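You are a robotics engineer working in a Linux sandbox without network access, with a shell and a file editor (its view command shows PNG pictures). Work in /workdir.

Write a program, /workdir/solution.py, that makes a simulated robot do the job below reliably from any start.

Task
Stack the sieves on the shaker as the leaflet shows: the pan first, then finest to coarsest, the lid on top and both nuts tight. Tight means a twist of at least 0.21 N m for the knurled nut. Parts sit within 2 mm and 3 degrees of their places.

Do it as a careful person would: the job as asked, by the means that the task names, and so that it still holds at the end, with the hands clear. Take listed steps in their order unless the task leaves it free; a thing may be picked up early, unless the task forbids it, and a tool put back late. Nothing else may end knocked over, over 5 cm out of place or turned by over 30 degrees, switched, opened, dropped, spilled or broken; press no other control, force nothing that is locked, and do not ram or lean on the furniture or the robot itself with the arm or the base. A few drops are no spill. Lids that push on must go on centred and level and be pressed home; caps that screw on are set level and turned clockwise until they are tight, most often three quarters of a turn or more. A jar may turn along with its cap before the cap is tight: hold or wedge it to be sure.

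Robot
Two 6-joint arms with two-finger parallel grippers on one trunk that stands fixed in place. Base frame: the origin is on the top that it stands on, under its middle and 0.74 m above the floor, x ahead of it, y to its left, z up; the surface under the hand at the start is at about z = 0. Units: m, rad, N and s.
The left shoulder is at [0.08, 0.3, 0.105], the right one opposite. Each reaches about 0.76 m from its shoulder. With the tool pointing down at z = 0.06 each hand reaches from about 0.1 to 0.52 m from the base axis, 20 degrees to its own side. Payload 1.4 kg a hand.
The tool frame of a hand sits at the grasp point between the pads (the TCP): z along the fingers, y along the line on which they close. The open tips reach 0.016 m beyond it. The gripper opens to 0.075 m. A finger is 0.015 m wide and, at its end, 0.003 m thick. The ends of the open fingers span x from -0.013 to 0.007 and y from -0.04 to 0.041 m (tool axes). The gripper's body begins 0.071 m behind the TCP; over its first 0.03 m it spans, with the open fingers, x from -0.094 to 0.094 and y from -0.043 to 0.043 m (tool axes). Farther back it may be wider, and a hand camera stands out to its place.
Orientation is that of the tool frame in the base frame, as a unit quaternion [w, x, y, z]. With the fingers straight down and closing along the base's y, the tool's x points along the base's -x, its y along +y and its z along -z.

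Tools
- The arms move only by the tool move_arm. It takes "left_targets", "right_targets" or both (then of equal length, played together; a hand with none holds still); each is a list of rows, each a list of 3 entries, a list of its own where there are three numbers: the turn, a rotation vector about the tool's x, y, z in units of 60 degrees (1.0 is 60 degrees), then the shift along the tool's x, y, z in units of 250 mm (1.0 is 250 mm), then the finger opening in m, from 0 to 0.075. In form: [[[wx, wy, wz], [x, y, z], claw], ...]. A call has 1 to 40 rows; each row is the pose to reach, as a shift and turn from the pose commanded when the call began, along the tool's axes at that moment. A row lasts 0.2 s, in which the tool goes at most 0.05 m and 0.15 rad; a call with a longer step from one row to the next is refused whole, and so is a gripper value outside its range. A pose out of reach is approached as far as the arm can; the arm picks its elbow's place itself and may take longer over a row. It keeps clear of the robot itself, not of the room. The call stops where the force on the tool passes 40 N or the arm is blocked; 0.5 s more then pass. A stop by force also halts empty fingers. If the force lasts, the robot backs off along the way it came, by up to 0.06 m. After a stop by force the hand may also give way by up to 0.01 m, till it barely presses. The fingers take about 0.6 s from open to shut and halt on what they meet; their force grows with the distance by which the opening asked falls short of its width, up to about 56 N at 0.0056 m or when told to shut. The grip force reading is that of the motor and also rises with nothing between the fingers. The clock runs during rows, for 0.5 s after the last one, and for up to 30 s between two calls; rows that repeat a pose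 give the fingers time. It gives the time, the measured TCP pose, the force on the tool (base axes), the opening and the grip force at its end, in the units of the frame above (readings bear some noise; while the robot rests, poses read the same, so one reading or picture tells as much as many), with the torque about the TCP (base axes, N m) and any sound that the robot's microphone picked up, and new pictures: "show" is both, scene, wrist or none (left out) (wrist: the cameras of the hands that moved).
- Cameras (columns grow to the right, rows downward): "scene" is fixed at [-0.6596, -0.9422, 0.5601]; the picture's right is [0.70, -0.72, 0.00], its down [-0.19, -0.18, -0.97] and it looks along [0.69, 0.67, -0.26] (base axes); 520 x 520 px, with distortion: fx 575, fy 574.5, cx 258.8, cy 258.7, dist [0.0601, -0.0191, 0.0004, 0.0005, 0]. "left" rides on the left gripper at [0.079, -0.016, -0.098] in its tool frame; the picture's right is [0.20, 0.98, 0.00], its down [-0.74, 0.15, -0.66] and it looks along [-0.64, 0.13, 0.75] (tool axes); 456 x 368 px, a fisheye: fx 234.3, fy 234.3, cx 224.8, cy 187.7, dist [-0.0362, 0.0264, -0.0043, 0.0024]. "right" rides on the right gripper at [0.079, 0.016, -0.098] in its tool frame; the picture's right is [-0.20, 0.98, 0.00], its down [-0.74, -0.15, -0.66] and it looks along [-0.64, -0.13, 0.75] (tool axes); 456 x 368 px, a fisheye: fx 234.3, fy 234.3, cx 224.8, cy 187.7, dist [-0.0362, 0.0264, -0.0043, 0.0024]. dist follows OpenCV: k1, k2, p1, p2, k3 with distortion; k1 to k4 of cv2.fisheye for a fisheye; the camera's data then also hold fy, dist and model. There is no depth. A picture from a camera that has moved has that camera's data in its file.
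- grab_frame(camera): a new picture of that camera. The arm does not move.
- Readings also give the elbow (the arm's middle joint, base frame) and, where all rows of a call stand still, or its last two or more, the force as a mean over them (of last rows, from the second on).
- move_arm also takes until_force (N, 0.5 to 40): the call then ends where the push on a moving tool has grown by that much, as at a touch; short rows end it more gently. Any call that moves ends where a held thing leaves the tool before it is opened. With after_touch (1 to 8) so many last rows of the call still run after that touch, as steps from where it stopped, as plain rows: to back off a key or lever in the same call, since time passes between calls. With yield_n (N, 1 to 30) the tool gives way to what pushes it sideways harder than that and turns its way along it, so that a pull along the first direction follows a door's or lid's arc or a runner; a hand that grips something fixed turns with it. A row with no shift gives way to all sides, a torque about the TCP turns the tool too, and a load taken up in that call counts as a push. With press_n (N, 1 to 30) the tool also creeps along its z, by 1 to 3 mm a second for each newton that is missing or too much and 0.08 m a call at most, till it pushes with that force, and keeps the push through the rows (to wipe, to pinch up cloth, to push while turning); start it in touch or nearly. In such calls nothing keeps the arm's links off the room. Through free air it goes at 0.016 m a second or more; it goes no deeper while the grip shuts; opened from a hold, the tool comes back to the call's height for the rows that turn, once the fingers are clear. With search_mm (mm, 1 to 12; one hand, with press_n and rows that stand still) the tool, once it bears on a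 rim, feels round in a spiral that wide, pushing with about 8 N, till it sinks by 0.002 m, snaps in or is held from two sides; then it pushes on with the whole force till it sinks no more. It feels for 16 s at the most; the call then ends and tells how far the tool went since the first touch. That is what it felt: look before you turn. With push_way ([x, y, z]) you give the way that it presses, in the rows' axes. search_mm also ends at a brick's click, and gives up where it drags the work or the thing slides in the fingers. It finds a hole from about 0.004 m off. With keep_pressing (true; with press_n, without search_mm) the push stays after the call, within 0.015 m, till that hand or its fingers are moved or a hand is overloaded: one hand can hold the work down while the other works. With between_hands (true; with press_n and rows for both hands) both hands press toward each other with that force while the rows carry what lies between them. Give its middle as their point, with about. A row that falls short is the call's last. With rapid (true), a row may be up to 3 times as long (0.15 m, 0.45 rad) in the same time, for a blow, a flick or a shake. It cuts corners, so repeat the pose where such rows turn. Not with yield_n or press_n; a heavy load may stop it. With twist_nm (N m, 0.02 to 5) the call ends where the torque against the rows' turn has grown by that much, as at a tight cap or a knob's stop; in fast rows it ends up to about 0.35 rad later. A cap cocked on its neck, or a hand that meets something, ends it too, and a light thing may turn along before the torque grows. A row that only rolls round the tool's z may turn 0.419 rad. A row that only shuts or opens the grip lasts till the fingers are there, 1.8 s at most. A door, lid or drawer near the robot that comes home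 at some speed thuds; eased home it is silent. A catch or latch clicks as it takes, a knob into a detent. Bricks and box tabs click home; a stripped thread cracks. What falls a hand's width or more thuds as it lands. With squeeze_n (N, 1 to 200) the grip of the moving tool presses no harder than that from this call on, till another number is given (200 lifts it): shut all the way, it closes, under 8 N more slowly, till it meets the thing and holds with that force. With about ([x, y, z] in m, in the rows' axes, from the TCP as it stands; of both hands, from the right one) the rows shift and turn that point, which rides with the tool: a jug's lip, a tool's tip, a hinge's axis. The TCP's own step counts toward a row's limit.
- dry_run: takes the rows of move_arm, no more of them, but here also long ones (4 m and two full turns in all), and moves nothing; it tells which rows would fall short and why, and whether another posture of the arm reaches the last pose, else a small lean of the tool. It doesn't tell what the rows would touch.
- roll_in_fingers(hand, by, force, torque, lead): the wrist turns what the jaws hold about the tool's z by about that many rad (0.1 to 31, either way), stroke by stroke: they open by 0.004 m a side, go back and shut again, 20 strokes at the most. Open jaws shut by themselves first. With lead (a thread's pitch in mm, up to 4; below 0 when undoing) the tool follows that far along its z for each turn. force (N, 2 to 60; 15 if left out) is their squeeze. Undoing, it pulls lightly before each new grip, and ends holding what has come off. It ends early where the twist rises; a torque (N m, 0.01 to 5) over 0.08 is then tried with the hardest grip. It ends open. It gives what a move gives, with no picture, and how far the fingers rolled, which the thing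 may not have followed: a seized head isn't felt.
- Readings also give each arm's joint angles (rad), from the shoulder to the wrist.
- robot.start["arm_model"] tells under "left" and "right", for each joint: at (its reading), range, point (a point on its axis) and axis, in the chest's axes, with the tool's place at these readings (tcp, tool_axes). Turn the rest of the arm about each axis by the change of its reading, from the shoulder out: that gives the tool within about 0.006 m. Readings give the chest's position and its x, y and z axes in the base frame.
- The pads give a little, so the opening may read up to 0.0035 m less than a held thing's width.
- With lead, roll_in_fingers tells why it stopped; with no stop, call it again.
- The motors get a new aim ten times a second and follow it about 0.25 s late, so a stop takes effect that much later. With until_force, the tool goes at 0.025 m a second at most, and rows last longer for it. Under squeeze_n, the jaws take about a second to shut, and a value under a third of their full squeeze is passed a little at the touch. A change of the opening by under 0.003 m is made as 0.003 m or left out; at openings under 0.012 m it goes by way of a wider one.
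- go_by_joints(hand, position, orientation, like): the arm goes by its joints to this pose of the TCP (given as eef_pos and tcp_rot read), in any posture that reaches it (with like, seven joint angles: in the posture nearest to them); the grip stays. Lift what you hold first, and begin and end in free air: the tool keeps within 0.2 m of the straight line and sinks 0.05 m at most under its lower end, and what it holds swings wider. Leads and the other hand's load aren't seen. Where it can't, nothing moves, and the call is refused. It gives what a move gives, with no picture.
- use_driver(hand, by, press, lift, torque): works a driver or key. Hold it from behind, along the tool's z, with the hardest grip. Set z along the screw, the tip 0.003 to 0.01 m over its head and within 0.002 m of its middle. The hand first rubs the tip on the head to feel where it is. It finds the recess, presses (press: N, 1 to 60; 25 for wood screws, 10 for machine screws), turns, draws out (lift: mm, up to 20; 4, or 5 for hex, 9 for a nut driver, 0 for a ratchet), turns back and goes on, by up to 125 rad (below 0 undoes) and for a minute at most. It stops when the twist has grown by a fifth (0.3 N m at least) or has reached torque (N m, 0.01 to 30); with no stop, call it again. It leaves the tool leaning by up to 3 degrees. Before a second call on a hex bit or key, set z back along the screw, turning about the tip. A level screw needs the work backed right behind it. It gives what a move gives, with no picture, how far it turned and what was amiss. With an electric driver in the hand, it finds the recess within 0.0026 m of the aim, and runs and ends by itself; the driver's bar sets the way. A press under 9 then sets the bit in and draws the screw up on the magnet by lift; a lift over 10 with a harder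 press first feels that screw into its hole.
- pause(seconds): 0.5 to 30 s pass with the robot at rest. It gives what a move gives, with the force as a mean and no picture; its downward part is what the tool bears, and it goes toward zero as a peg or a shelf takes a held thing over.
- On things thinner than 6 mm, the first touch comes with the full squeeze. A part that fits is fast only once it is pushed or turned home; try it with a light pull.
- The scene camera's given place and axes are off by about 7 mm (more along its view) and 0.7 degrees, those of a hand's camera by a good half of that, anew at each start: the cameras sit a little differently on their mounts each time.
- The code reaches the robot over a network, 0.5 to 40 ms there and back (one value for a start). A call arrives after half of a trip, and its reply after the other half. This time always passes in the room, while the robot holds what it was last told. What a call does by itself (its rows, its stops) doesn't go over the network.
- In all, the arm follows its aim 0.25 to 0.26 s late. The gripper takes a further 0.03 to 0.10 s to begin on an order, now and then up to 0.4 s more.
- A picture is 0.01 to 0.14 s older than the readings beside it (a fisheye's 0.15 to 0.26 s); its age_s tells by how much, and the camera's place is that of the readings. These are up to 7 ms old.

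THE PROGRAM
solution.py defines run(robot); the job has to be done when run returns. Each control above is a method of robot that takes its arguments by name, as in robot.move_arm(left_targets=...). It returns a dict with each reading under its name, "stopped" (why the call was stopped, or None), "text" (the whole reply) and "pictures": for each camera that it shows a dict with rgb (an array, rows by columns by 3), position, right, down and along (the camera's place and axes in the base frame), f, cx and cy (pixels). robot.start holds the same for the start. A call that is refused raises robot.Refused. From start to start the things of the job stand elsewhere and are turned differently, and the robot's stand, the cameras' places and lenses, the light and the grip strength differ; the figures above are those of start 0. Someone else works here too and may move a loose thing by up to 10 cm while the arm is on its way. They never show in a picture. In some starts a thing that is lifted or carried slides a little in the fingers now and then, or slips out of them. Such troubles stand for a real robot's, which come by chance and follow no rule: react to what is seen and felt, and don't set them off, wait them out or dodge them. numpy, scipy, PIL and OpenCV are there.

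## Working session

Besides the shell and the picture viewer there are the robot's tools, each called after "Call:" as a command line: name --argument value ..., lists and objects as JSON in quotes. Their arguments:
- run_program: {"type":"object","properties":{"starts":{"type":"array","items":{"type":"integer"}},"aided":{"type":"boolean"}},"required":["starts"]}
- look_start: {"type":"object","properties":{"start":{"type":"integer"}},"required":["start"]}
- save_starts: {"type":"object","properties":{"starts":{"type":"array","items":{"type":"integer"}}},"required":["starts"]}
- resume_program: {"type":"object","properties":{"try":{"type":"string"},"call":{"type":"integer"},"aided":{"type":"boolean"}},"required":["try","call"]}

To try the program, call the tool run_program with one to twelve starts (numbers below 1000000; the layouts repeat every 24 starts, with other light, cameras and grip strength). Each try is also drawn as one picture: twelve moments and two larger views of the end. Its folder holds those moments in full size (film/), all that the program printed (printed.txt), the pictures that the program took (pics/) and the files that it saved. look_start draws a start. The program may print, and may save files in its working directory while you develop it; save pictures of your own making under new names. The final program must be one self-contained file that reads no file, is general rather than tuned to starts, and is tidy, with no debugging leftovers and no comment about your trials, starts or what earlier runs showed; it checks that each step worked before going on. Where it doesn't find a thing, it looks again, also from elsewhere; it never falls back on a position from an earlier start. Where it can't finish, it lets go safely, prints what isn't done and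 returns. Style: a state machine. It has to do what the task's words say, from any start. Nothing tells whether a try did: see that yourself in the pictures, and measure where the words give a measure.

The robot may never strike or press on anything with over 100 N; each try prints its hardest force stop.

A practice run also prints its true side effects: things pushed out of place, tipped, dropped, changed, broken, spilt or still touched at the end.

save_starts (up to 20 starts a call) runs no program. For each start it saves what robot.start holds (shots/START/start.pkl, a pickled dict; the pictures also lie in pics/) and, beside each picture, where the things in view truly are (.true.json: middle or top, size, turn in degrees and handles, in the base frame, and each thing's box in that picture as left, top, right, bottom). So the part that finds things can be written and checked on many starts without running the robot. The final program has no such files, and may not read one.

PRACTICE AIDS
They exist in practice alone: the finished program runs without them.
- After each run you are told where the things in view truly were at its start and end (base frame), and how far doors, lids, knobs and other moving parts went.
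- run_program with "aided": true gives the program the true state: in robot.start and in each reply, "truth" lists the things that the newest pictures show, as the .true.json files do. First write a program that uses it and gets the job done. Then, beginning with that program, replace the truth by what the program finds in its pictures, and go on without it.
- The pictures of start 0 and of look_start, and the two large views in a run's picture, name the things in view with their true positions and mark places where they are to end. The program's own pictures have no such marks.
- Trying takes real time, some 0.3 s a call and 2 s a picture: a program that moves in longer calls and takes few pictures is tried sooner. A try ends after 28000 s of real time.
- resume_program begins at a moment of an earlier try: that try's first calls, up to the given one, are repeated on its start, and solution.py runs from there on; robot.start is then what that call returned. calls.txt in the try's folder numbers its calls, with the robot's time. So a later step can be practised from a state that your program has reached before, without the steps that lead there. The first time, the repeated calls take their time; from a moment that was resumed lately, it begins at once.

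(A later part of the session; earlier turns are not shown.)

View /workdir/view/a.png

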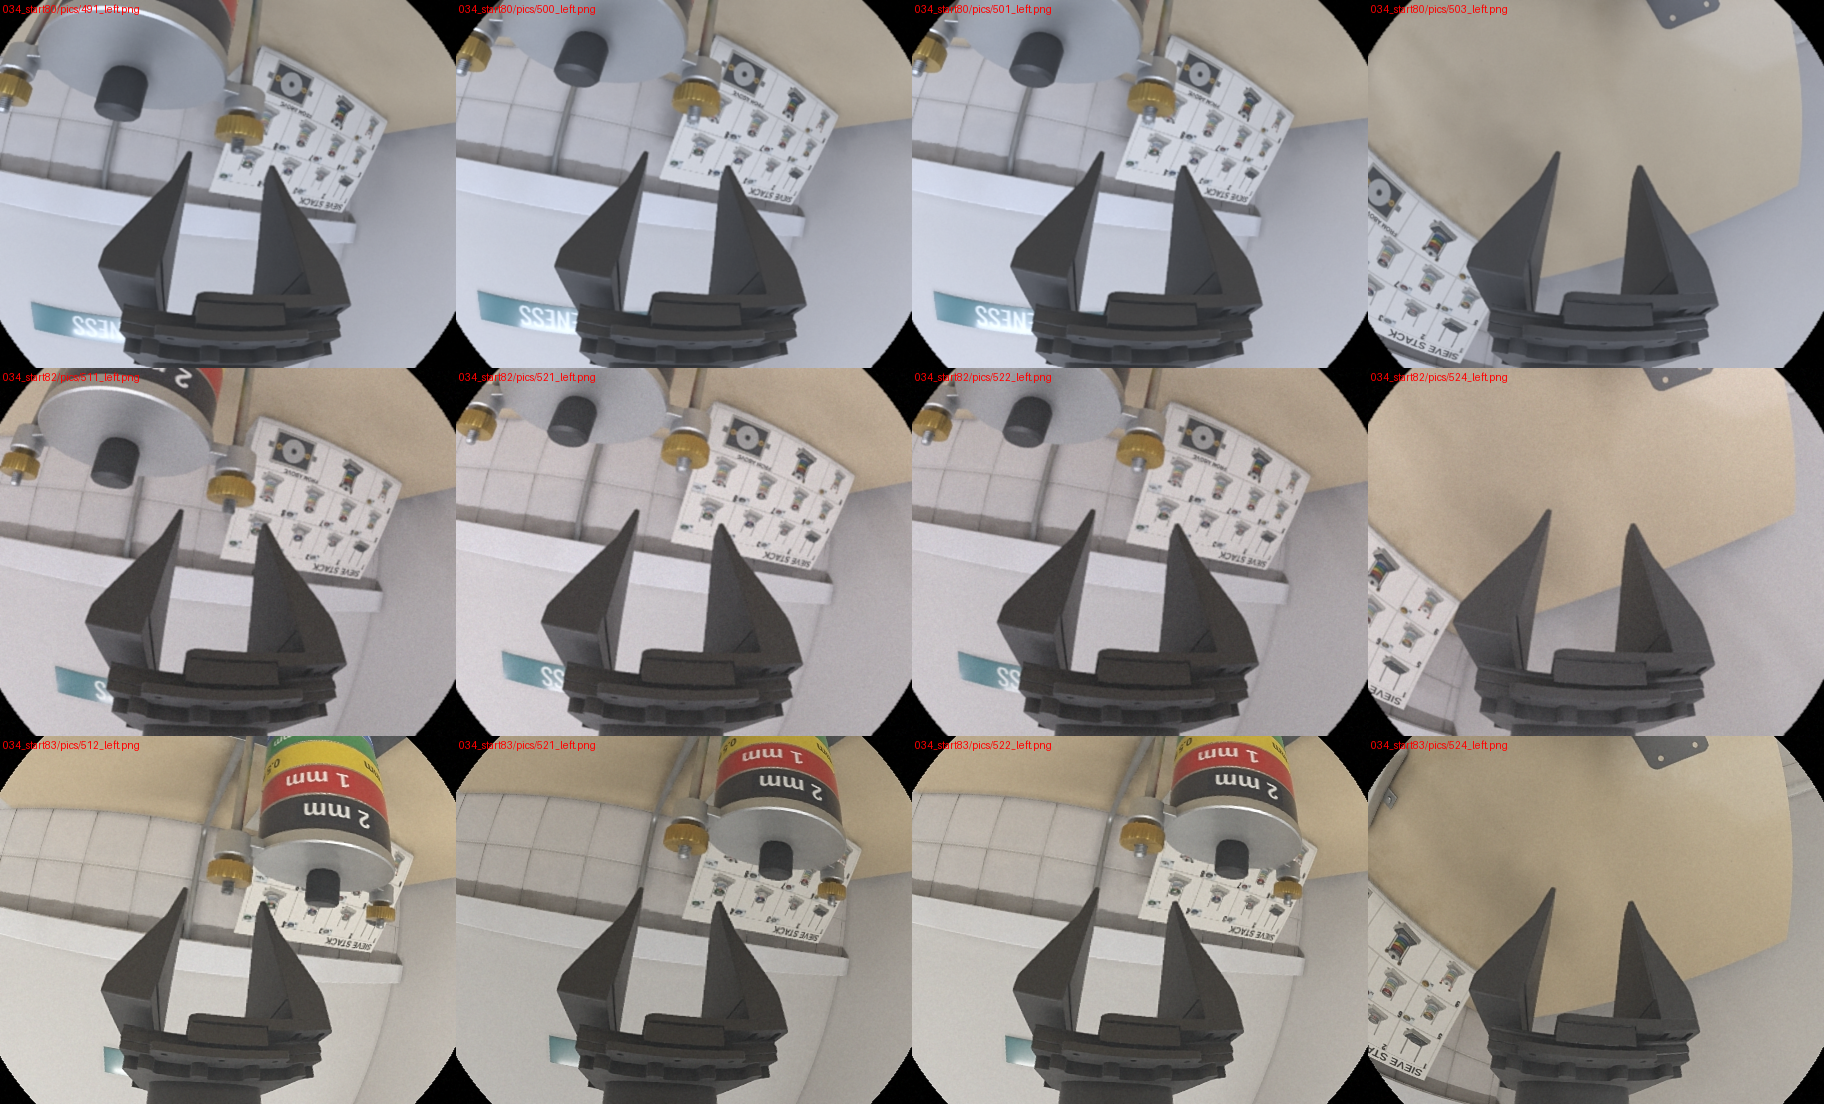

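```bash
cd /workdir
sed -n 1,520p solution.py
```

```text
"""Stack the test sieves on their shaker, put the lid on and tighten both nuts.

The hand cameras fit edge models of the things; one Kalman filter keeps their
poses together with the errors of both arms. A state machine (class Job) finds,
takes, carries and seats one part after the other and checks every step.
"""
from contextlib import suppress
from dataclasses import dataclass, replace
from functools import cached_property

import cv2
import numpy as np
from scipy.spatial.transform import Rotation

# ------------------------------------------------------------------ the things (m)

RINGS = ['pan', 'blue sieve', 'green sieve', 'yellow sieve', 'red sieve', 'black sieve']
NUTS = ['first nut', 'second nut']
PARTS = RINGS + ['lid'] + NUTS
UNNAMED = [f'ring {k + 1}' for k in range(len(RINGS))]  # rings whose colour has not been seen yet

RING_R, RING_H, RING_SKIRT = 0.0519, 0.034, 0.008
LID_R, LID_SKIRT, LID_TOP, KNOB_R, KNOB_TOP = 0.054, 0.006, 0.014, 0.0127, 0.038
BUSH_R, BUSH_TOP = 0.0118, 0.022
NUT_R, NUT_H, COLLAR_R, COLLAR_H = 0.0135, 0.015, 0.008, 0.005
PLATE_X, PLATE_Y, PLATE_FOOT, PLATE_TOP = 0.0608, 0.084, 0.0344, 0.045
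PAN_SEAT, RING_PITCH, LID_SEAT = 0.047, 0.026, 0.205
ROD_Y, ROD_R, ROD_TOP = 0.070, 0.0037, 0.2496
THREAD_START, THREAD_PITCH = 0.2345, 0.00125  # the first is the height of a nut's underside where the thread takes it

# ------------------------------------------------------------------ poses

X, Y, Z = 0, 1, 2
UP = np.array([0.0, 0.0, 1.0])


def turn(axis, angle):
    """Rotation(s) about a coordinate axis as 4x4 matrices."""
    angle = np.asarray(angle, float)
    i, j = (axis + 1) % 3, (axis + 2) % 3
    pose = np.tile(np.eye(4), angle.shape + (1, 1))
    pose[..., i, i] = pose[..., j, j] = np.cos(angle)
    pose[..., j, i] = np.sin(angle)
    pose[..., i, j] = -np.sin(angle)
    return pose


def shift(offset):
    offset = np.asarray(offset, float)
    pose = np.tile(np.eye(4), offset.shape[:-1] + (1, 1))
    pose[..., :3, 3] = offset
    return pose


def rise(height):
    return shift(UP * height)


def inverse(pose):
    return np.linalg.inv(pose)


def carry(pose, points):
    """Points (n, 3) as seen from the parent frame of the pose(s)."""
    return np.asarray(points, float) @ pose[..., :3, :3].swapaxes(-1, -2) + pose[..., None, :3, 3]


def upright(six):
    """Pose(s) from x, y, z, the lean about x and y, and the yaw."""
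    six = np.asarray(six, float)
    return shift(six[..., :3]) @ turn(X, six[..., 3]) @ turn(Y, six[..., 4]) @ turn(Z, six[..., 5])


def nudge(pose, step):
    """The pose shifted by step[:3] and turned about its own origin by step[3:], in parent axes."""
    moved = shift(pose[:3, 3] + step[:3])
    moved[:3, :3] = Rotation.from_rotvec(step[3:]).as_matrix() @ pose[:3, :3]
    return moved


def step_between(start, end):
    """The step(s) for which nudge(start, step) is end."""
    spin = Rotation.from_matrix(end[..., :3, :3] @ start[..., :3, :3].swapaxes(-1, -2))
    return np.concatenate([end[..., :3, 3] - start[..., :3, 3], spin.as_rotvec()], -1)


def blend(start, end, count):
    step = step_between(start, end)
    return np.array([nudge(start, step * k / count) for k in range(count + 1)])


def lean_of(pose):
    return np.arccos(np.clip(pose[2, 2], -1, 1))


def yaw_of(pose):
    return np.arctan2(pose[1, 0], pose[0, 0])


def wrap(angle, period=2 * np.pi):
    return (angle + period / 2) % period - period / 2


def grid(*axes):
    return np.stack(np.meshgrid(*axes, indexing='ij'), -1).reshape(-1, len(axes))


def length(vectors):
    return np.linalg.norm(vectors, axis=-1)


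# ------------------------------------------------------------------ the arms

SIDES = {'left': 1, 'right': -1}
DOWN = np.diag([-1.0, 1.0, -1.0, 1.0])
UPPER_ARM, FOREARM, WRIST_DROP, SHOULDER_OUT = 0.264, (0.245, 0.060), 0.074, 0.02
WRIST_IN_TOOL = np.array([-0.044, 0.0, -0.1663])
PAD = np.array([0.0, 0.0, 0.008])  # where the fingers bear, in the tool frame
JOINT_LOW = np.array([-2.58, -1.535, 0.035, -1.535, -1.535, -2.059])
JOINT_HIGH = np.array([2.58, 2.059, 3.054, 1.535, 1.535, 2.059])


def other(side):
    return 'left' if side == 'right' else 'right'


def arm_base(side):
    return np.array([0.06, 0.3 * SIDES[side], 0.105])


def bearing(side, point):
    """Direction of a point from the arm's base."""
    base = arm_base(side)
    return np.arctan2(point[..., 1] - base[1], point[..., 0] - base[0])


def camera_mount(side):
    sign = SIDES[side]
    return shift([0.0785, -0.016 * sign, -0.0984]) @ turn(Z, 2.9383 * sign) @ turn(Y, 0.7163) @ turn(Z, -np.pi / 2)


def link_frames(side, q):
    """Frames of the upper arm, forearm, wrist link and tool at joint angles q."""
    upper = shift(arm_base(side)) @ turn(Z, q[..., 0]) @ shift([SHOULDER_OUT, 0, 0]) @ turn(Y, q[..., 1])
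    fore = upper @ rise(UPPER_ARM) @ turn(Y, q[..., 2] - np.pi / 2)
    wrist = fore @ shift([FOREARM[0], 0, FOREARM[1]]) @ turn(Y, q[..., 3] - np.pi / 2)
    tool = wrist @ rise(-WRIST_DROP) @ turn(X, q[..., 4]) @ turn(Z, q[..., 5]) @ DOWN @ shift(-WRIST_IN_TOOL)
    return upper, fore, wrist, tool


def forward(side, q):
    return link_frames(side, q)[-1]


def backward(side, tool):
    """Joint angles for tool pose(s); NaN where the arm is too short."""
    centre = carry(tool, [WRIST_IN_TOOL])[..., 0, :] - arm_base(side)
    swing = np.arctan2(centre[..., 1], centre[..., 0])
    hand = turn(Z, -swing) @ tool @ DOWN
    pitch = np.arctan2(hand[..., 0, 2], hand[..., 2, 2])
    out = length(centre[..., :2]) - SHOULDER_OUT + WRIST_DROP * np.sin(pitch)
    high = centre[..., 2] + WRIST_DROP * np.cos(pitch)
    fore = np.hypot(*FOREARM)
    cosine = (out ** 2 + high ** 2 - UPPER_ARM ** 2 - fore ** 2) / (2 * UPPER_ARM * fore)
    bend = np.arccos(np.where(np.abs(cosine) <= 1, cosine, np.nan))
    shoulder = np.arctan2(out, high) - np.arctan2(fore * np.sin(bend), UPPER_ARM + fore * cosine)
    elbow = bend + np.arctan2(FOREARM[1], FOREARM[0])
    return np.stack([swing, shoulder, elbow, pitch + np.pi - shoulder - elbow,
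                     np.arcsin(np.clip(-hand[..., 1, 2], -1, 1)),
                     np.arctan2(hand[..., 1, 0], hand[..., 1, 1])], -1)


def joint_room(q):
    """How far the joints are from their limits; a stretched elbow counts as a limit."""
    room = np.minimum(q - JOINT_LOW, JOINT_HIGH - q).min(-1)
    return np.nan_to_num(np.minimum(room, (q[..., 2] - 0.45) / 2), nan=-1.0)


def stance_pose(stance):
    """Tool pose(s) from x, y, z, the heading and the tilt of the fingers out of the vertical."""
    stance = np.asarray(stance, float)
    return shift(stance[..., :3]) @ turn(Z, stance[..., 3]) @ turn(Y, -stance[..., 4]) @ DOWN


def stance_of(tool):
    heading = np.arctan2(-tool[0, 1], tool[1, 1])
    ahead = tool[0, 2] * np.cos(heading) + tool[1, 2] * np.sin(heading)
    return np.r_[tool[:3, 3], heading, np.arctan2(ahead, -tool[2, 2])]


# ------------------------------------------------------------------ what is known

WANDER = np.radians([0.2, 0.2, 0.25, 0.3, 0.3, 0.3])  # the share of the joint errors that changes with posture


class World:
    """Kalman filter over the errors of the arms and cameras and the poses of the things."""

    def __init__(self, joints):
        spreads = {}
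        for side in SIDES:
            spreads[side, 'zero'] = np.radians([1.0, 1.0, 1.2, 2.5, 2.0, 2.5])
            spreads[side, 'wander'] = WANDER
            spreads[side, 'base'] = [0.006, 0.006, 0.002]
            spreads[side, 'mount'] = [0.004] * 3 + [0.008] * 3
        for name in PARTS + UNNAMED + ['shaker']:
            spreads[name] = [0.0] * 6
        ends = np.cumsum([len(s) for s in spreads.values()])
        self.slot = {key: slice(end - len(s), end) for (key, s), end in zip(spreads.items(), ends)}
        self.mean = np.zeros(ends[-1])
        self.cov = np.diag(np.concatenate(list(spreads.values())) ** 2)
        self.joints = dict(joints)
        self.known = set()
        self.attitude = {}  # name: the rotation from which its small angles in the state count
        self.holder = {}  # name: (side, frame in the tool in which its pose is kept)
        self.sites = []  # where things have been seen to stand

    def part(self, key, state=None):
        return (self.mean if state is None else state)[..., self.slot[key]]

    def joint_error(self, side, state=None):
        return self.part((side, 'zero'), state) + self.part((side, 'wander'), state)

    def tool(self, side, state=None):
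        joints = self.joints[side] + self.joint_error(side, state)
        return shift(self.part((side, 'base'), state)) @ forward(side, joints)

    def joints_for(self, side, tools):
        """The readings at which the tool truly is at these poses."""
        return backward(side, shift(-self.part((side, 'base'))) @ tools) - self.joint_error(side)

    def mount(self, side, state=None):
        return camera_mount(side) @ upright(self.part((side, 'mount'), state))

    def camera(self, side, state=None):
        return self.tool(side, state) @ self.mount(side, state)

    def pose(self, name, state=None):
        if name in self.holder:
            return self.tool(self.holder[name][0], state) @ self.in_tool(name, state)
        return upright(self.part(name, state)) @ self.attitude[name]

    def in_tool(self, name, state=None):
        return self.holder[name][1] @ upright(self.part(name, state)) @ self.attitude[name]

    def standing(self, but=()):
        return {name: self.pose(name) for name in sorted(self.known) if name not in self.holder and name not in but}

    def linearise(self, pose_at):
        """A pose that depends on the state, and its derivative by the state."""
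        poses = pose_at(self.mean + 1e-6 * np.eye(len(self.mean) + 1, len(self.mean), -1))
        return poses[0], step_between(poses[0], poses[1:]).T / 1e-6

    def expect(self, pose_at):
        pose, slope = self.linearise(pose_at)
        return pose, slope @ self.cov @ slope.T

    def observe(self, pose_at, measured, weight):
        """Take in a measured pose with the information matrix weight."""
        prior = self.mean.copy()
        for _ in range(3):
            pose, slope = self.linearise(pose_at)
            gain = self.cov @ slope.T @ np.linalg.solve(np.eye(6) + weight @ slope @ self.cov @ slope.T, weight)
            self.mean = prior + gain @ (step_between(pose, measured) + slope @ (self.mean - prior))
        self.cov -= gain @ slope @ self.cov
        self.cov = (self.cov + self.cov.T) / 2

    def arm_moved(self, side, joints):
        distance = length(joints - self.joints[side])
        self.joints[side] = joints
        if distance > 0.003:
            keep, slot = np.exp(-0.04 - distance / 0.8), self.slot[side, 'wander']
            self.mean[slot] *= keep
            self.cov[slot] *= keep
            self.cov[:, slot] *= keep
            self.loosen((side, 'wander'), WANDER * np.sqrt(1 - keep ** 2))

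    def loosen(self, key, spread):
        """Allow for a change by this much; that of a held thing is given in the tool's axes."""
        axes = np.kron(np.eye(2), self.holder[key][1][:3, :3]) if key in self.holder else np.eye(len(spread))
        self.cov[self.slot[key], self.slot[key]] += axes.T @ np.diag(np.square(spread)) @ axes

    def put(self, name, pose, spread):
        """Start afresh on a thing that stands at this pose."""
        self.derive(name, lambda state: np.tile(pose, (len(state), 1, 1)), spread)

    def derive(self, name, pose_at, spread, holder=None):
        """Set a thing's pose (in its holder's frame) to a function of the state."""
        slot = self.slot[name]
        pose, slope = self.linearise(pose_at)
        change = np.eye(len(self.mean))
        change[slot] = slope
        self.cov = change @ self.cov @ change.T
        self.mean[slot] = *pose[:3, 3], 0, 0, 0
        self.attitude[name] = shift(-pose[:3, 3]) @ pose
        self.known.add(name)
        self.holder.pop(name, None)
        if holder:
            self.holder[name] = holder
        self.loosen(name, spread)

    def attach(self, name, side, spread, across):
        """The fingers have shut on a thing and drawn its origin to this y of the tool."""
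        frame = inverse(self.tool(side)) @ shift(self.pose(name)[:3, 3])
        self.derive(name, lambda s: inverse(self.tool(side, s) @ frame) @ self.pose(name, s), spread, (side, frame))
        pinched = self.in_tool(name)
        pinched[Y, 3] = across
        self.observe(lambda state: self.in_tool(name, state), pinched, np.diag([0, 0.0004 ** -2, 0, 0, 0, 0]))

    def allow_slide(self, name):
        """A held thing may sink between the pads and pivot about them."""
        into = inverse(self.holder[name][1])
        pivot = np.r_[np.cross(into[:3, Y], self.part(name)[:3] - carry(into, [PAD])[0]), into[:3, Y]]
        ways = np.array([0.003 * np.r_[UP, 0, 0, 0], 0.06 * pivot])
        self.cov[self.slot[name], self.slot[name]] += ways.T @ ways
        self.loosen(name, [0.0002, 0.0001, 0.0002, 0.004, 0, 0.004])

    def detach(self, name, spread):
        self.derive(name, lambda state: self.pose(name, state), spread)

    def rename(self, old, new):
        self.derive(new, lambda state: self.pose(old, state), [0] * 6)
        self.forget(old)

    def forget(self, name):
        self.holder.pop(name, None)
        self.known.discard(name)


# ------------------------------------------------------------------ what the things look like

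# A tint says how brightness, red minus green and green minus blue change towards the inside of an edge.
DARK, BRIGHT, ANY = (-1, 0, 0), (1, 0, 0), (1, 1.5, 1.5)
BRASS, GREYER, DARK_GREY = (-0.3, 0.6, 1.2), (-0.3, -1.2, -1.6), (-0.8, -0.8, -1.1)
BAND_TINT = {'blue sieve': (0, -0.33, -0.94), 'green sieve': (0, -0.73, 0.68), 'yellow sieve': (0, 0.24, 0.97),
             'red sieve': (0, 1, 0), 'black sieve': DARK}
# Radius and height of the circles that show on the rounded edges of the things.
CIRCLES = {
    'bore': [0.0502, 0.0335], 'band top': [0.0519, 0.0328], 'band foot': [0.0519, 0.0089], 'pan top': [0.0518, 0.0332],
    'pan rim': [0.051, 0.0338], 'pan shoulder': [0.0518, 0.0083], 'pan foot': [0.048, 0.0003],
    'disc near': [0.054, 0.0136], 'disc far': [0.0534, 0.0144], 'disc foot': [0.0535, 0.0062],
    'knob top': [0.0117, 0.0384], 'knob foot': [0.0126, 0.0155],
    'bush near': [0.0117, 0.0215], 'bush far': [0.0114, 0.0225],
    'bush foot': [0.0115, 0.0069], 'bush bore': [0.0041, 0.022],
    'nut top': [0.0134, 0.015], 'nut foot': [0.0131, 0.0045], 'nut bore': [0.0041, 0.015],
    'collar foot': [0.0085, 0.0008], 'collar bore': [0.0041, 0.0],
    'seat bore': [0.0497, 0.0533], 'seat top': [0.0555, 0.0533], 'seat floor': [0.0497, 0.045],
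    'rod top': [0.0029, 0.2491]}
# Outline of a finger in the tool frame, with y counted from its pad.
FINGER_OUTER = np.array([(0.007, 0.0032, 0.0170), (0.007, 0.0080, -0.010), (0.007, 0.0205, -0.040)])
FINGER_INNER = np.array([(0.007, 0.0004, 0.0174), (-0.0057, 0.0, 0.016), (-0.0521, 0.0028, -0.035)])


def solids(name):
    """Upright cylinders (x, y, radius, bottom, top) that make up a thing, in its own frame."""
    if name in NUTS:
        return [(0, 0, NUT_R, COLLAR_H, NUT_H), (0, 0, COLLAR_R, 0, COLLAR_H)]
    if name == 'lid':
        return ([(0, 0, LID_R, LID_SKIRT, LID_TOP), (0, 0, 0.049, 0, LID_SKIRT), (0, 0, KNOB_R, LID_TOP, KNOB_TOP)]
                + [(x, 0, BUSH_R, LID_SKIRT, BUSH_TOP) for x in (-ROD_Y, ROD_Y)])
    if name == 'shaker':
        return [(0, 0, PLATE_X, 0, PLATE_TOP)] + [(0, y, ROD_R, 0, ROD_TOP) for y in (-ROD_Y, ROD_Y)]
    return [(0, 0, RING_R, RING_SKIRT - 0.002, RING_H), (0, 0, 0.049, 0, RING_SKIRT)]


def lowest(name, pose):
    """The height of a thing's lowest point."""
    return min(carry(pose, [(x, y, bottom), (x, y, top)])[:, 2].min() - radius * np.sin(lean_of(pose))
               for x, y, radius, bottom, top in solids(name))


def edge(points, along, inward, tint):
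    """Samples of an edge: the point, the stretch that it stands for, the way to the inside (or 0) and the tint."""
    return np.stack(np.broadcast_arrays(points, along, np.asarray(inward, float), np.asarray(tint, float)), 1)


def line(start, end, inward, tint, count):
    start, end = np.asarray(start, float), np.asarray(end, float)
    along = (end - start) / count
    return edge(start + (np.arange(count)[:, None] + 0.5) * along, along, inward, tint)


def arc(eye, circle, facing, inward, tint, count, centre=(0, 0)):
    """One of the CIRCLES: its near side (facing 1), far side (-1) or all of it (0); inward is (to the axis, up)."""
    radius, height = CIRCLES[circle]
    angle = (np.arange(count) + 0.5) * 2 * np.pi / count
    out = np.c_[np.cos(angle), np.sin(angle), np.zeros(count)]
    points = np.r_[centre, height] + radius * out
    samples = edge(points, np.cross(UP, out) * radius * 2 * np.pi / count, inward[1] * UP - inward[0] * out, tint)
    return samples[facing * (out * (eye - points)).sum(1) >= abs(facing) * 0.08 * length(eye - points)]


def flanks(eye, centre, radius, bottom, top, tint, count=6):
    """The two outlines of an upright cylinder."""
    to_eye = eye[:2] - centre
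    spread = np.arccos(min(radius / length(to_eye), 1))
    lines = []
    for angle in np.arctan2(to_eye[1], to_eye[0]) + np.array([spread, -spread]):
        out = np.array([np.cos(angle), np.sin(angle), 0])
        foot = np.r_[centre, 0] + radius * out
        lines.append(line(foot + bottom * UP, foot + top * UP, -out * (tint != ANY), tint, count))
    return np.vstack(lines)


def ring_edges(name, eye):
    """From afar the near side of the thin rim is one edge only. The pan's wall mirrors the table."""
    close = length(eye) < 0.23
    if name == 'pan' and not close:
        return [arc(eye, 'bore', 0, (1, 0), GREYER, 96)]
    if name == 'pan':
        return [arc(eye, 'bore', 1, (1, 0), DARK_GREY, 96), arc(eye, 'pan top', 1, (0, 1), BRIGHT, 72),
                arc(eye, 'pan rim', -1, (0, 0), ANY, 96), arc(eye, 'pan shoulder', 1, (0, 0), ANY, 72),
                arc(eye, 'pan foot', 1, (0, 0), ANY, 72), flanks(eye, (0, 0), RING_R, 0.009, 0.032, ANY)]
    bore = arc(eye, 'bore', 0 if close else -1, (1, 0), DARK, 96)
    if name in BAND_TINT:
        tint = BAND_TINT[name]
        return [bore, flanks(eye, (0, 0), RING_R, 0.010, 0.032, tint),
                arc(eye, 'band top', 1, (0, -1), tint, 120), arc(eye, 'band foot', 1, (0, 1), tint, 120)]
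    return [bore, flanks(eye, (0, 0), RING_R, 0.009, 0.032, ANY),
            arc(eye, 'band top', 1, (0, 0), ANY, 96), arc(eye, 'band foot', 1, (0, 0), ANY, 96)]


def lid_edges(eye):
    edges = [arc(eye, 'disc near', 1, (0, 1), BRIGHT, 96), arc(eye, 'disc far', -1, (0, 0), ANY, 96),
             arc(eye, 'disc foot', 1, (0, 0), ANY, 72),
             arc(eye, 'knob top', -1, (1, 0), DARK, 30), arc(eye, 'knob foot', 1, (1, 0), DARK, 30),
             flanks(eye, (0, 0), KNOB_R, LID_TOP + 0.003, KNOB_TOP - 0.003, DARK)]
    for centre in (-ROD_Y, 0), (ROD_Y, 0):
        edges += [arc(eye, 'bush near', 1, (0, 1), BRIGHT, 24, centre),
                  arc(eye, 'bush far', -1, (0, 0), ANY, 24, centre),
                  arc(eye, 'bush foot', 1, (0, 0), ANY, 24, centre),
                  arc(eye, 'bush bore', 0, (1, 0), DARK, 16, centre),
                  flanks(eye, centre, BUSH_R, LID_SKIRT + 0.002, BUSH_TOP - 0.002, ANY)]
    return edges


def nut_edges(eye):
    """Only its outline and its bore show well, from whichever side a nut is seen."""
    circles = [arc(eye, circle, up * np.sign(eye[2] - CIRCLES[circle][1]), (1, up), BRASS, count)
               for circle, up, count in (('nut top', -1, 40), ('nut foot', 1, 40), ('collar foot', 1, 24))]
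    outline = np.vstack(circles + [flanks(eye, (0, 0), NUT_R, COLLAR_H + 0.001, NUT_H - 0.001, BRASS, 4),
                                   flanks(eye, (0, 0), COLLAR_R, 0.001, COLLAR_H - 0.001, BRASS, 2)])
    return [outline[unhidden(outline[:, 0], 2 * outline[:, 0] - eye, solids(NUTS[0]))],
            arc(eye, 'nut bore' if eye[2] > COLLAR_H else 'collar bore', 0, (1, 0), (-0.5, -0.3, -0.6), 16)]


def shaker_edges(eye):
    edges = [arc(eye, 'seat bore', 0, (1, 0), (-2, 0, 0), 72), arc(eye, 'seat top', 1, (1, 0), (2, 0, 0), 72),
             arc(eye, 'seat floor', -1, (1, 0), (2, 0, 0), 72)]
    corners = np.array([(1, -1), (1, 1), (-1, 1), (-1, -1)]) * [PLATE_X, PLATE_Y]
    for start, end in zip(corners, np.roll(corners, -1, 0)):
        out = np.r_[start + end, 0] / length(start + end)
        height = PLATE_FOOT if out[:2] @ (eye[:2] - start) > 0 else PLATE_TOP
        margin = 0.04 * (end - start)
        edges.append(line([*start + margin, height], [*end - margin, height], -out, DARK, 30))
    for y in (-ROD_Y, ROD_Y):
        edges += [flanks(eye, (0, y), ROD_R, 0.06, ROD_TOP - 0.004, ANY, 45),
                  arc(eye, 'rod top', -1 if eye[2] > ROD_TOP else 1, (0, 0), ANY, 10, (0, y))]
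    return edges


def finger_edges(gap):
    edges = []
    for sign in (1, -1):
        outer, inner = ((points + [0, gap / 2, 0]) * [1, sign, 1] for points in (FINGER_OUTER, FINGER_INNER))
        edges += [line(outer[0], outer[1], (0, -sign, 0), DARK, 14), line(outer[1], outer[2], (0, -sign, 0), DARK, 20),
                  line(inner[1], inner[2], (0, sign, 0), DARK, 36), line(inner[0], inner[1], (0, sign, 0), DARK, 6),
                  line(inner[0], outer[0], -UP, DARK, 3)]
    return np.vstack(edges)


def hand_hulls(gap):
    """Convex pieces of the hand that its camera sees, in the tool frame."""
    cuts = [(-0.013, 0.003, 0.016), (-0.025, 0.007, -0.01), (-0.075, 0.026, -0.052), (-0.088, 0.026, -0.068)]
    rings = np.array([[(x, y + gap / 2, z) for x in (back, 0.008) for y in (0, thick)] for back, thick, z in cuts])
    fingers = [np.vstack(rings[k:k + 2]) * [1, sign, 1] for k in range(3) for sign in (1, -1)]
    return fingers + [grid((-0.09, 0.01), np.linspace(-0.05, 0.05, 5), (-0.063, -0.16))]


def unhidden(points, eye, blocks):
    """Which points can be seen from the eye past the cylinders."""
    free = np.ones(len(points), bool)
    sight = eye - points
    for x, y, radius, bottom, top in blocks:
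        levels = np.array([[bottom + 0.0006], [top - 0.0006]])
        first, last = np.sort((levels - points[:, 2]) / sight[:, 2], 0).clip(0, 1)
        offset = points[:, :2] - (x, y)
        nearest = np.clip(-(offset * sight[:, :2]).sum(1) / (sight[:, :2] ** 2).sum(1), first, last)
        free &= (last <= first) | (length(offset + nearest[:, None] * sight[:, :2]) > radius - 0.0006)
    return free


def thing_edges(name, eye):
    """The edges of a thing that show from an eye in its own frame."""
    if name in NUTS:
        edges = nut_edges(eye)
    elif name == 'lid':
        edges = lid_edges(eye)
    elif name == 'shaker':
        edges = shaker_edges(eye)
    else:
        edges = ring_edges(name, eye)
    edges = np.vstack(edges)
    return edges[unhidden(edges[:, 0], eye, solids(name))]


# ------------------------------------------------------------------ fitting edges in a picture

FAINT = 0.025  # relative change of brightness per pixel at which an edge counts half


@dataclass
class Fit:
    pose: np.ndarray  # in the camera frame
    weight: np.ndarray  # its information matrix
    middle: np.ndarray  # of the edges that show
    score: float  # the share of these edges that were found
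    extent: float  # their length in pixels
    surprise: float  # squared Mahalanobis distance from the expected pose
```

```bash
cd /workdir; sed -n 1290,1740p solution.py
```

```text
        return self.droop - self.weight * (heights[1:] - heights[0]) / 1e-6 / STIFFNESS

    def take_in(self, reply):
        self.reply = reply
        for side in SIDES:
            self.world.arm_moved(side, read_joints(reply, side))

    def anchor(self):
        """Make the motors aim at a known pose, at which the arm stays as it is."""
        self.command, self.anchored = self.joints - self.sag(self.joints), False
        pose = forward(self.side, self.command)
        with suppress(self.robot.Refused):
            self.take_in(self.robot.go_by_joints(
                hand=self.side, position=pose[:3, 3].tolist(), like=list(self.reply[self.side + '_joint angles']),
                orientation=np.roll(Rotation.from_matrix(pose[:3, :3]).as_quat(), 1).tolist()))
            self.anchored = True

    def play(self, commands, **options):
        """Send joint commands, one for each row; returns why the arm stopped, or None."""
        if not np.isfinite(commands).all():
            raise Setback('a pose is out of reach')
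        steps = [self.command]
        for command in np.clip(commands, JOINT_LOW + 0.003, JOINT_HIGH - 0.003):
            step = step_between(forward(self.side, steps[-1]), forward(self.side, command))
            count = int(max(length(step[:3]) / 0.046, length(step[3:]) / 0.14)) + 1
            steps.extend(np.linspace(steps[-1], command, count + 1)[1:])
        for first in range(1, len(steps), 40):
            chunk = np.array(steps[first:first + 40])
            moves = inverse(forward(self.side, self.command)) @ forward(self.side, chunk)
            rows = [[(step[3:] / (np.pi / 3)).tolist(), (step[:3] / 0.25).tolist(), float(self.opening)]
                    for step in step_between(np.eye(4), moves)]
            self.take_in(self.robot.move_arm(**{self.side + '_targets': rows}, squeeze_n=self.squeeze, **options))
            self.command = chunk[-1]
            if self.reply['stopped']:
                self.command, self.anchored = backward(self.side, read_pose(self.reply, self.side)), False
                return self.reply['stopped']
            if 'out of reach' in self.reply['text']:
                self.command, self.anchored = self.joints, False
                raise Setback('the arm fell short')
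        return None

    def grip(self, opening, squeeze=200):
        self.opening, self.squeeze = opening, squeeze
        self.play([self.command])

    def lead(self, tools, speed):
        """Commands that pass through closely spaced tool poses, leading each joint by its friction."""
        path = np.vstack([self.joints, self.world.joints_for(self.side, tools)[1:]])
        if not np.isfinite(path).all():
            raise Setback('a pose is out of reach')
        poses = forward(self.side, path)
        steps = step_between(poses[:-1], poses[1:])
        way = np.r_[0, np.cumsum(np.maximum(length(steps[:, :3]), 0.25 * length(steps[:, 3:])) + 1e-9)]
        pace = np.minimum(1, 0.4 * np.arange(1, int(way[-1] / (0.2 * speed)) + 4))
        pace = np.minimum(pace, pace[::-1])
        marks = np.cumsum(pace) / pace.sum() * way[-1]
        stick, last, commands = self.stick, self.joints, []
        lead = np.clip((self.command + self.sag(last) - last) / stick, -1, 1)
        for q in np.stack([np.interp(marks, way, column) for column in path.T], 1):
            lead, last = np.clip(lead + 4 * (q - last) / stick, -1, 1), q
            commands.append(q + 0.8 * lead * stick - self.sag(q))
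        return commands

    def swing(self, tools, opening, **options):
        """Set the fingers, then follow tool poses briskly; returns why the arm stopped, or None."""
        self.opening, self.squeeze = opening, 200
        return self.play([self.command] + self.lead(tools, 0.165), **options)

    def sweep(self, tools, speed):
        """Follow tool poses through free air, and come to rest."""
        commands = self.lead(tools, speed)
        if self.play(commands + commands[-1:] * 2):
            raise Setback(self.reply['stopped'])
        miss = step_between(self.tool, tools[-1])
        if length(miss[:3]) > 0.03 or length(miss[3:]) > 0.15:
            self.anchored = False
            raise Setback('the arm did not get where it was sent')

    def move(self, tool, speed=0.08):
        self.sweep(blend(self.tool, tool, 12), speed)

    def travel(self, stances):
        self.droop = DROOP
        self.sweep(stance_pose(np.vstack([np.linspace(a, b, 20) for a, b in zip(stances, stances[1:])])), 0.15)
        if not self.anchored:
            self.anchor()

    def ease(self, tools, swings=9, force=1.6):
        """Creep through tool poses, shaking the joints free of their friction, and let the shake die away."""
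        path = self.world.joints_for(self.side, np.reshape(tools, (-1, 4, 4)))
        sizes = np.r_[np.full(len(path) - 1, 1.3), np.linspace(force if len(path) == 1 else 1.3, 0.65, swings)]
        centres = np.vstack([path] + [path[-1]] * (swings - 1)) - self.sag(path[-1])
        commands = centres + (sizes * (-1) ** np.arange(len(sizes)))[:, None] * SHAKE * self.stick
        if self.play(np.vstack([np.repeat(commands, 2, 0), centres[-1], centres[-1]])):
            raise Setback(self.reply['stopped'])
        return self.joints - path[-1]

    def settle(self, tool, tries=1):
        """Come to rest at a pose in free air, and learn how the joints droop there."""
        for _ in range(tries):
            self.droop = np.clip(self.droop + 0.8 * self.ease(tool), -0.04, 0.04)
            miss = step_between(self.tool, tool)
            if length(miss[:2]) < 0.001 and abs(miss[2]) < 0.002:
                break

    def unload(self, tool):
        """Stay at a pose, and let what is under the held part take over its weight and a little more."""
        self.weight = -0.5
        self.ease(tool, 4, 1.3)

    def shoulder_angle(self, pose, depth):
        """The turn of the shoulder that lowers a pose by this much."""
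        shoulder = link_frames(self.side, self.joints)[0]
        return depth / np.cross(pose[:3, 3] - shoulder[:3, 3], shoulder[:3, Y])[Z]

    def dipped(self, pose, depth):
        shoulder = link_frames(self.side, self.joints)[0]
        return shoulder @ turn(Y, self.shoulder_angle(pose, depth)) @ inverse(shoulder) @ pose

    def dip(self, depth):
        """Lower the hand by the shoulder alone, while friction holds the other joints still."""
        step = np.eye(6)[1] * (self.shoulder_angle(self.tool, depth) + self.stick[1])
        if self.play(self.command + np.outer((0.4, 0.6, 0.8, 1, 1), step)):
            raise Setback(self.reply['stopped'])


# ------------------------------------------------------------------ how to hold a part

HEADINGS = np.arange(72) * np.pi / 36 - np.pi
TURNED = (np.arange(72)[:, None] + np.arange(72)) % 72  # the index of each heading after each turn
LIFT = 0.07  # height over its grasp from which a part on the table is approached, and to which it is raised
HOVER = 0.006  # height over the mouth of its seat at which a part is lined up
ROOMY, CRAMPED = 0.55, 0.25  # ease of a plan that is taken at once, and of one that is not taken at all
# The tilts of the fingers as they take an overturned nut and as they put it down; the best pair comes first.
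TIPS = ((0.8, -0.6), (-0.6, 0.8), (0.8, -0.3), (-0.3, 0.8), (0.5, 0.5), (0.25, 0.25), (0, 0))


@dataclass
class Handling:
    tilts: tuple  # of the fingers; the best comes first
    walls: tuple  # on which side of the part's middle the fingers may close
    opening: float  # of the fingers as they come down
    release: float  # of the fingers as they leave
    width: float  # what the fingers read with the part between them
    squeeze: float
    weight: float
    entry: float  # height over its seat at which the part begins to be guided
    front: float  # how far in front of its seat the straight way in begins


RING_HANDLING = Handling((0.62, 0.78, 0.47, 0.3, 0.1, -0.2), (1, -1), 0.028, 0.018, 0.0026, 200, 1.6, 0.007, 0.07)
LID_HANDLING = Handling((0.72, 0.84, 0.6, 0.45, 0.2, -0.1), (0,), 0.045, 0.045, 0.0251, 200, 3.1, 0.038, 0.05)
NUT_HANDLING = Handling((0.6, 0.7, 0.82, 0.47, 0.3, 0.1, -0.2), (0,), 0.048, 0.045, 0.027, 30, 0.5, 0.0145, 0.03)


def handling(name):
    return NUT_HANDLING if name in NUTS else LID_HANDLING if name == 'lid' else RING_HANDLING


def grasp_pose(name, tilt, wall):
    """The tool in the frame of a part, at heading 0: rings are held by the wall, the lid by its knob."""
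    if name in RINGS:
        return stance_pose([-0.002 - 0.003 * tilt, wall * 0.050, 0.0305, 0, tilt])
    height, pad = (0.028, (0, 0, 0.008)) if name == 'lid' else (0.0115, (0.001, 0, 0.010))
    return stance_pose([0, 0, height, 0, tilt]) @ shift(-np.array(pad))


def grip_frame(name, pose):
    """The pose for which a part is grasped: an overturned nut is taken as if an upright one stood there."""
    if not is_overturned(name, pose):
        return pose
    x, y, z = middle_of(pose)
    return shift([x, y, max(z, lowest(name, pose) + 0.0095) - 0.0115])


def holding(pose, heading, grasp):
    """The tool pose(s) for a grasp of a part at this pose."""
    return pose @ turn(Z, heading - yaw_of(pose)) @ grasp


def seat_in_shaker(name, rod=0):
    if name in RINGS:
        return rise(PAN_SEAT + RING_PITCH * RINGS.index(name))
    return rise(LID_SEAT) @ turn(Z, np.pi / 2) if name == 'lid' else shift([0, rod * ROD_Y, THREAD_START])


def way_in(name):
    """Offsets from its seat, in the shaker's axes, through which a part comes in."""
    how = handling(name)
    return np.array([(-how.front, 0, how.entry + 0.021), (0, 0, how.entry + 0.021), (0, 0, how.entry + HOVER)])


def way_up(pose):
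    """Offsets through which a part is approached and raised, on the table or on top of something."""
    return np.outer((0, 0.03, LIFT) if pose[2, 3] < 0.02 else (0.012, 0.025, 0.04), pose[:3, Z])


@dataclass
class Plan:
    name: str
    pose: np.ndarray  # of the part when the plan was made
    side: str
    grasp: np.ndarray
    heading: float  # of the hand as it takes the part
    place_heading: float
    ease: float  # 1 with ample clearance and room in the joints, 0 with none
    rod: int = 0  # the rod that a nut goes on
    spot: np.ndarray = None  # where on the table the part is put down on the way, to be taken anew
    place_tilt: float = None  # of the fingers as they put down a nut that they tip over


class Planner:
    """Weighs all grasps of one part; idle holds the joints of each arm while the other one works."""

    def __init__(self, world, name, idle, ignore=(), failed=()):
        self.world, self.name, self.pose, self.how = world, name, world.pose(name), handling(name)
        self.things = world.standing([name, *ignore])
        self.grasps = [(side, tilt, wall) for side in SIDES for tilt in self.how.tilts for wall in self.how.walls]
        self.spaces = {side: Space(world, side, self.things, idle[other(side)], floor=-1) for side in SIDES}
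        self.trust = {side: np.ones(len(HEADINGS)) for side in SIDES}  # less where the part could not be taken
        for plan in failed:
            if plan.name == name and length(plan.pose[:3, 3] - self.pose[:3, 3]) < 0.02:
                self.trust[plan.side][np.abs(wrap(HEADINGS - plan.heading)) < 0.5] *= 0.6

    def ease(self, side, tools):
        """The least ease along ways of tool poses (way, step, 4, 4)."""
        room = joint_room(self.world.joints_for(side, tools)).min(1)
        ease = np.minimum(room / 0.3, 1)
        able = ease > 0.15
        if able.any():
            clear = self.spaces[side].clearance(tools[able].reshape(-1, 4, 4), self.how.opening)
            ease[able] = np.minimum(ease[able], clear.reshape(able.sum(), -1).min(1) / 0.025)
        return ease

    def ease_round(self, side, grasp, pose, offsets):
        """The ease of a grasp at each heading, for a part at this pose."""
        return self.ease(side, shift(offsets) @ holding(pose, HEADINGS, grasp)[:, None])

    def rate(self, pose, offsets):
        return np.array([self.ease_round(side, grasp_pose(self.name, tilt, wall), pose, offsets)
                         for side, tilt, wall in self.grasps])

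    def rate_seat(self, rod):
        shaker = self.things['shaker']
        offsets = np.vstack([way_in(self.name), (0, 0, 0.014), (0, 0, 0.04)]) @ shaker[:3, :3].T
        return self.rate(shaker @ seat_in_shaker(self.name, rod), offsets)

    def pair(self, take, put):
        """For each turn of the part on the way: the best merit, its ease, and its grasp and heading."""
        count = len(HEADINGS)
        smooth_take, smooth_put = (sum(np.roll(ease.clip(0), k, 1) for k in range(-4, 5)) / 9 for ease in (take, put))
        ease = np.minimum(take[:, :, None], put[:, TURNED])
        odd_tilt = np.array([abs(tilt - self.how.tilts[0]) for _, tilt, _ in self.grasps])
        merit = ease + 0.15 * (smooth_take[:, :, None] + smooth_put[:, TURNED]) - 0.4 * odd_tilt[:, None, None]
        merit = np.where(ease > CRAMPED, merit, ease - 1).reshape(-1, count)
        best = merit.argmax(0)
        return merit[best, np.arange(count)], ease.reshape(-1, count)[best, np.arange(count)], *np.divmod(best, count)

    def plan(self, pairing, turn_by, **where):
        _, ease, grasp, heading = (column[turn_by] for column in pairing)
        side, tilt, wall = self.grasps[grasp]
        return Plan(self.name, self.pose, side, grasp_pose(self.name, tilt, wall), HEADINGS[heading],
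                    HEADINGS[(heading + turn_by) % len(HEADINGS)], ease, **where)

    def free_spots(self, near):
        """Bare places in the middle of the table, nearest first."""
        spots = grid(np.arange(0.14, 0.43, 0.04), np.arange(-0.48, 0.49, 0.04))
        spots = spots[np.abs(spots[:, 1] - self.things['shaker'][1, 3]) < 0.45]
        radius = ROD_Y + BUSH_R if self.name == 'lid' else footprint(self.name)
        space = Space(self.world, 'left', self.things, floor=-1)
        space.other = []
        spots = spots[space.gap(np.c_[spots, np.full(len(spots), 0.02)][:, None], radius) > 0.03]
        return spots[np.argsort(length(spots - near))]

    def best(self, rods=(0,)):
        """The best way to get the part to its seat, or else to a spot from where it can get there; or None."""
        if is_overturned(self.name, self.pose):
            return self.tipping()
        pose, shaker, count = self.pose, self.things['shaker'], len(HEADINGS)
        left_to_turn = wrap(yaw_of(shaker @ seat_in_shaker('lid')) - yaw_of(pose) - (HEADINGS + np.pi), np.pi)
        wrong_turn = 9 * (np.abs(left_to_turn) > np.pi / count) * (self.name == 'lid')
        take = self.rate(pose, way_up(pose)) * [self.trust[side] for side, _, _ in self.grasps]
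        seats, plans = {rod: self.rate_seat(rod) for rod in rods}, []
        for rod, seat in seats.items():
            pairing = self.pair(take, seat)
            turn_by = (pairing[0] - wrong_turn).argmax()
            plans.append((pairing[0][turn_by] + 0.25, self.plan(pairing, turn_by, rod=rod)))
        middle = (pose[:2, 3] + shaker[:2, 3]) / 2
        for spot in self.free_spots(middle)[:40] if max(plan.ease for _, plan in plans) < ROOMY else ():
            there = shift([*spot, 0])
            rating = self.rate(there, way_up(there))
            first, second = self.pair(take, rating), self.pair(rating, np.max(list(seats.values()), 0))
            merit = np.minimum(first[0][:, None], second[0]) - wrong_turn[TURNED]
            turn_by, then_by = np.unravel_index((merit + 0.01 * (first[0][:, None] + second[0])).argmax(), merit.shape)
            plan = self.plan(first, turn_by, spot=spot)
            plan.ease = min(plan.ease, second[1][then_by])
            plans.append((merit[turn_by, then_by], plan))
            if plan.ease > 0.8:
                break
        plan = max(plans, key=lambda entry: entry[0])[1]
        return plan if plan.ease > CRAMPED else None

    def roomy_place(self, side, grasps, least):
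        """The nearest bare spot, with a heading, at which a hand has room for all these grasps; or None."""
        for spot in self.free_spots(self.pose[:2, 3]):
            there = shift([*spot, 0])
            ease = np.min([self.ease_round(side, grasp, there, way_up(there)) for grasp in grasps], 0)
            if ease.max() > least:
                return spot, HEADINGS[(ease - 0.1 * np.abs(HEADINGS - bearing(side, spot))).argmax()]
        return None

    def aside(self, held):
        """A plan to put down the part that is held by another plan; None if there is no room."""
        place = self.roomy_place(held.side, [held.grasp], ROOMY)
        return place and replace(held, spot=place[0], place_heading=place[1])

    def tipping(self):
        """A plan that tips an overturned nut from its head onto its rim, or from there onto its foot; or None.

        Where the hand has no room for that, the nut is only brought to a place where it has.
        """
        frame, axis = grip_frame(self.name, self.pose), self.pose[:3, Z]
        both_tilts = [grasp_pose(self.name, tilt, 0) for tilt in TIPS[0]]
        places = {side: self.roomy_place(side, both_tilts, 0.42) for side in SIDES}
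        for take_tilt, place_tilt in TIPS:
            grasp, plans = grasp_pose(self.name, take_tilt, 0), []
            tools = holding(frame, HEADINGS, grasp)
            lean = np.arccos(np.clip((grasp_pose(self.name, place_tilt, 0) @ inverse(tools))[:, Z, :3] @ axis, -1, 1))
            helps = (lean < 0.55) | (np.abs(lean - 1.6) < 0.2) | (take_tilt == place_tilt)
            askew = np.abs(tools[:, :3, Y] @ axis)
            for side in filter(places.get, SIDES):
                ease = self.ease_round(side, grasp, frame, way_up(frame)) * self.trust[side] * helps * (askew < 0.1)
                best = (ease - 2 * askew * (ease > 0) - 0.1 * np.abs(HEADINGS - bearing(side, frame[:2, 3]))).argmax()
                spot, place_heading = places[side]
                plans.append(Plan(self.name, self.pose, side, grasp, HEADINGS[best], place_heading, ease[best],
                                  spot=spot, place_tilt=place_tilt))
            if any(plan.ease > CRAMPED for plan in plans):
                return max(plans, key=lambda plan: plan.ease)
        return None

    def strokes(self):
        """The longest clockwise stroke with which a hand can turn a nut on its rod; None if there is none."""
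        rating = self.rate(self.pose, np.outer((-0.006, 0.03), UP))
        odd_tilt = np.array([abs(tilt - self.how.tilts[0]) for _, tilt, _ in self.grasps])
        for steps in range(18, 5, -2):
            ease = np.min([np.roll(rating, k, 1) for k in range(steps + 1)], 0)
            smooth = np.mean([np.roll(ease.clip(0), k, 1) for k in range(-3, 4)], 0)
            merit = np.where(ease > 0.5, ease + smooth - 0.4 * odd_tilt[:, None], -1)
            grasp, first = np.unravel_index(merit.argmax(), merit.shape)
            if merit[grasp, first] > 0:
                side, tilt, _ = self.grasps[grasp]
                return Plan(self.name, self.pose, side, stance_pose([0, 0, 0.011, 0, tilt]) @ shift([0.001, 0, -0.008]),
                            HEADINGS[first], HEADINGS[first] - steps * np.pi / 36, ease[grasp, first])
        return None


# ------------------------------------------------------------------ the job

EVERYTHING = PARTS + ['shaker']
SIGHTS = [(0.3, -1.0), (0.36, -0.3), (0.34, 0.45), (0.2, 0.8)]  # distance from an arm's base, and bearing outward
MORE_SIGHTS = [(0.2, -1.2), (0.2, -0.5), (0.45, -0.8), (0.48, -0.3), (0.45, 0.2),
               (0.3, -1.45), (0.33, 0.95), (0.2, 0.2)]
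AROUND = [((0, 0), 0), ((0, 0), 0.9), ((0, 0), -0.9), ((-0.08, 0.05), 0), ((0.08, -0.05), 0)]  # offset and swivel
SLID = np.array([0.003, 0.001, 0.003, 0.02, 0.08, 0.02])  # how a part may have shifted in the fingers
LET_GO = np.array([0.0015, 0.0015, 0.0015, 0.025, 0.025, 0.015])  # how it may have shifted as they opened
SEATED = np.array([0.001, 0.001, 0.0004, 0.003, 0.003, 1])  # how much play it has in its seat
PROBES = (0, -0.0025, 0.0025, -0.005, 0.005)  # how far ahead of its seat a part is aimed at each try
ON_THREAD = np.array([0.0002, 0.0002, 0.0006, 0, 0, 0])  # how far a nut may be from where its turns should bring it
NEARLY_DOWN = 0.0012  # gap over the lid to which a nut is run down
LIGHT_GRIP = 0.0255  # an opening a little narrower than a nut
TIGHT_TWIST, MOST_TWIST = 0.34, 0.42  # N m; the first counts as tight, with a margin for the friction of the joints
MOST_SETBACKS, MOST_TRIES, MOST_STROKES = 20, 12, 120


def vantage(side, point, swivel=0):
    """The stance from which an arm has a good view of a point on the table, straight on or swivelled round it."""
    distance, heading = length(point - arm_base(side)[:2]), bearing(side, point) + swivel
    out = np.clip(distance - 0.08, 0.17, 0.42)
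    height, tilt = (np.interp(out, (0.17, 0.22, 0.42), values) for values in ((0.15, 0.17, 0.19), (0.06, 0.35, 0.5)))
    return np.r_[point - (distance - out) * np.array([np.cos(heading), np.sin(heading)]), height, heading, tilt]


def sight(side, distance, outward):
    return vantage(side, arm_base(side)[:2] + distance * np.array([np.cos(outward), SIDES[side] * np.sin(outward)]))


def all_sights():
    """Views (side, stance) that cover the whole table."""
    return [(side, sight(side, *place)) for places in (SIGHTS, MORE_SIGHTS) for side in SIDES for place in places]


def way_ahead(tool):
    """The level direction in which a hand points."""
    return turn(Z, stance_of(tool)[3])[:3, X]


class Job:
    """The state machine: each state does one step, checks it and returns the next state."""

    def __init__(self, robot):
        self.robot = robot
        self.world = World({side: read_joints(robot.start, side) for side in SIDES})
        self.eyes = Eyes(robot, self.world)
        self.arms = {side: Arm(robot, self.world, side) for side in SIDES}
        self.arm = self.arms['left']  # the one at work
        self.parked = set()
        self.plan = None
        self.seated = {}  # part: the rod that it is on, or 0
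        self.down, self.tight = set(), set()  # the nuts that are run down to the lid, and those that are tight
        self.strokes = dict.fromkeys(NUTS, 0)
        self.tries = dict.fromkeys(PARTS, 0)  # how often a part was gone for
        self.failed = []  # the plans that came to grief before the part was in the fingers
        self.unreached = set()  # the views that an arm did not get to
        self.misses = self.hitches = 0  # how often the held part did not get into its seat, and its other setbacks
        self.setbacks = 0
        self.given_up = False

    def run(self):
        state = self.wake
        while state and self.setbacks < MOST_SETBACKS + 4:
            try:
                state = state()
            except (Setback, self.robot.Refused) as trouble:
                print(f'Setback in {state.__name__}: {trouble}.')
                if state in (self.approach, self.take):
                    self.failed.append(self.plan)
                self.setbacks += 1
                self.given_up |= self.setbacks >= MOST_SETBACKS
                state = self.recover
        if self.world.holder:
            with suppress(Setback, self.robot.Refused):
                self.let_down()
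        self.report()

    def report(self):
        undone = [f'the {name} is not in its place' for name in PARTS if name not in self.seated]
        undone += [f'the {name} is not tight' for name in NUTS if name not in self.tight]
        print('Not done: ' + '; '.join(undone) + '.' if undone else 'The sieves are stacked, and the lid is clamped.')

    # -------------------------------------------------------------- looking and getting about

    def look(self, wanted=()):
        return self.eyes.look(self.arm.side, self.arm.gap, wanted)

    def watch(self, name, spread):
        """Measure a part, allowing for more and more of a shift; returns whether it was seen."""
        for scale in (0, 1, 3) if name in self.world.holder else (1, 3):
            self.world.loosen(name, scale * spread)
            if name in self.look():
                return True
        return False
```

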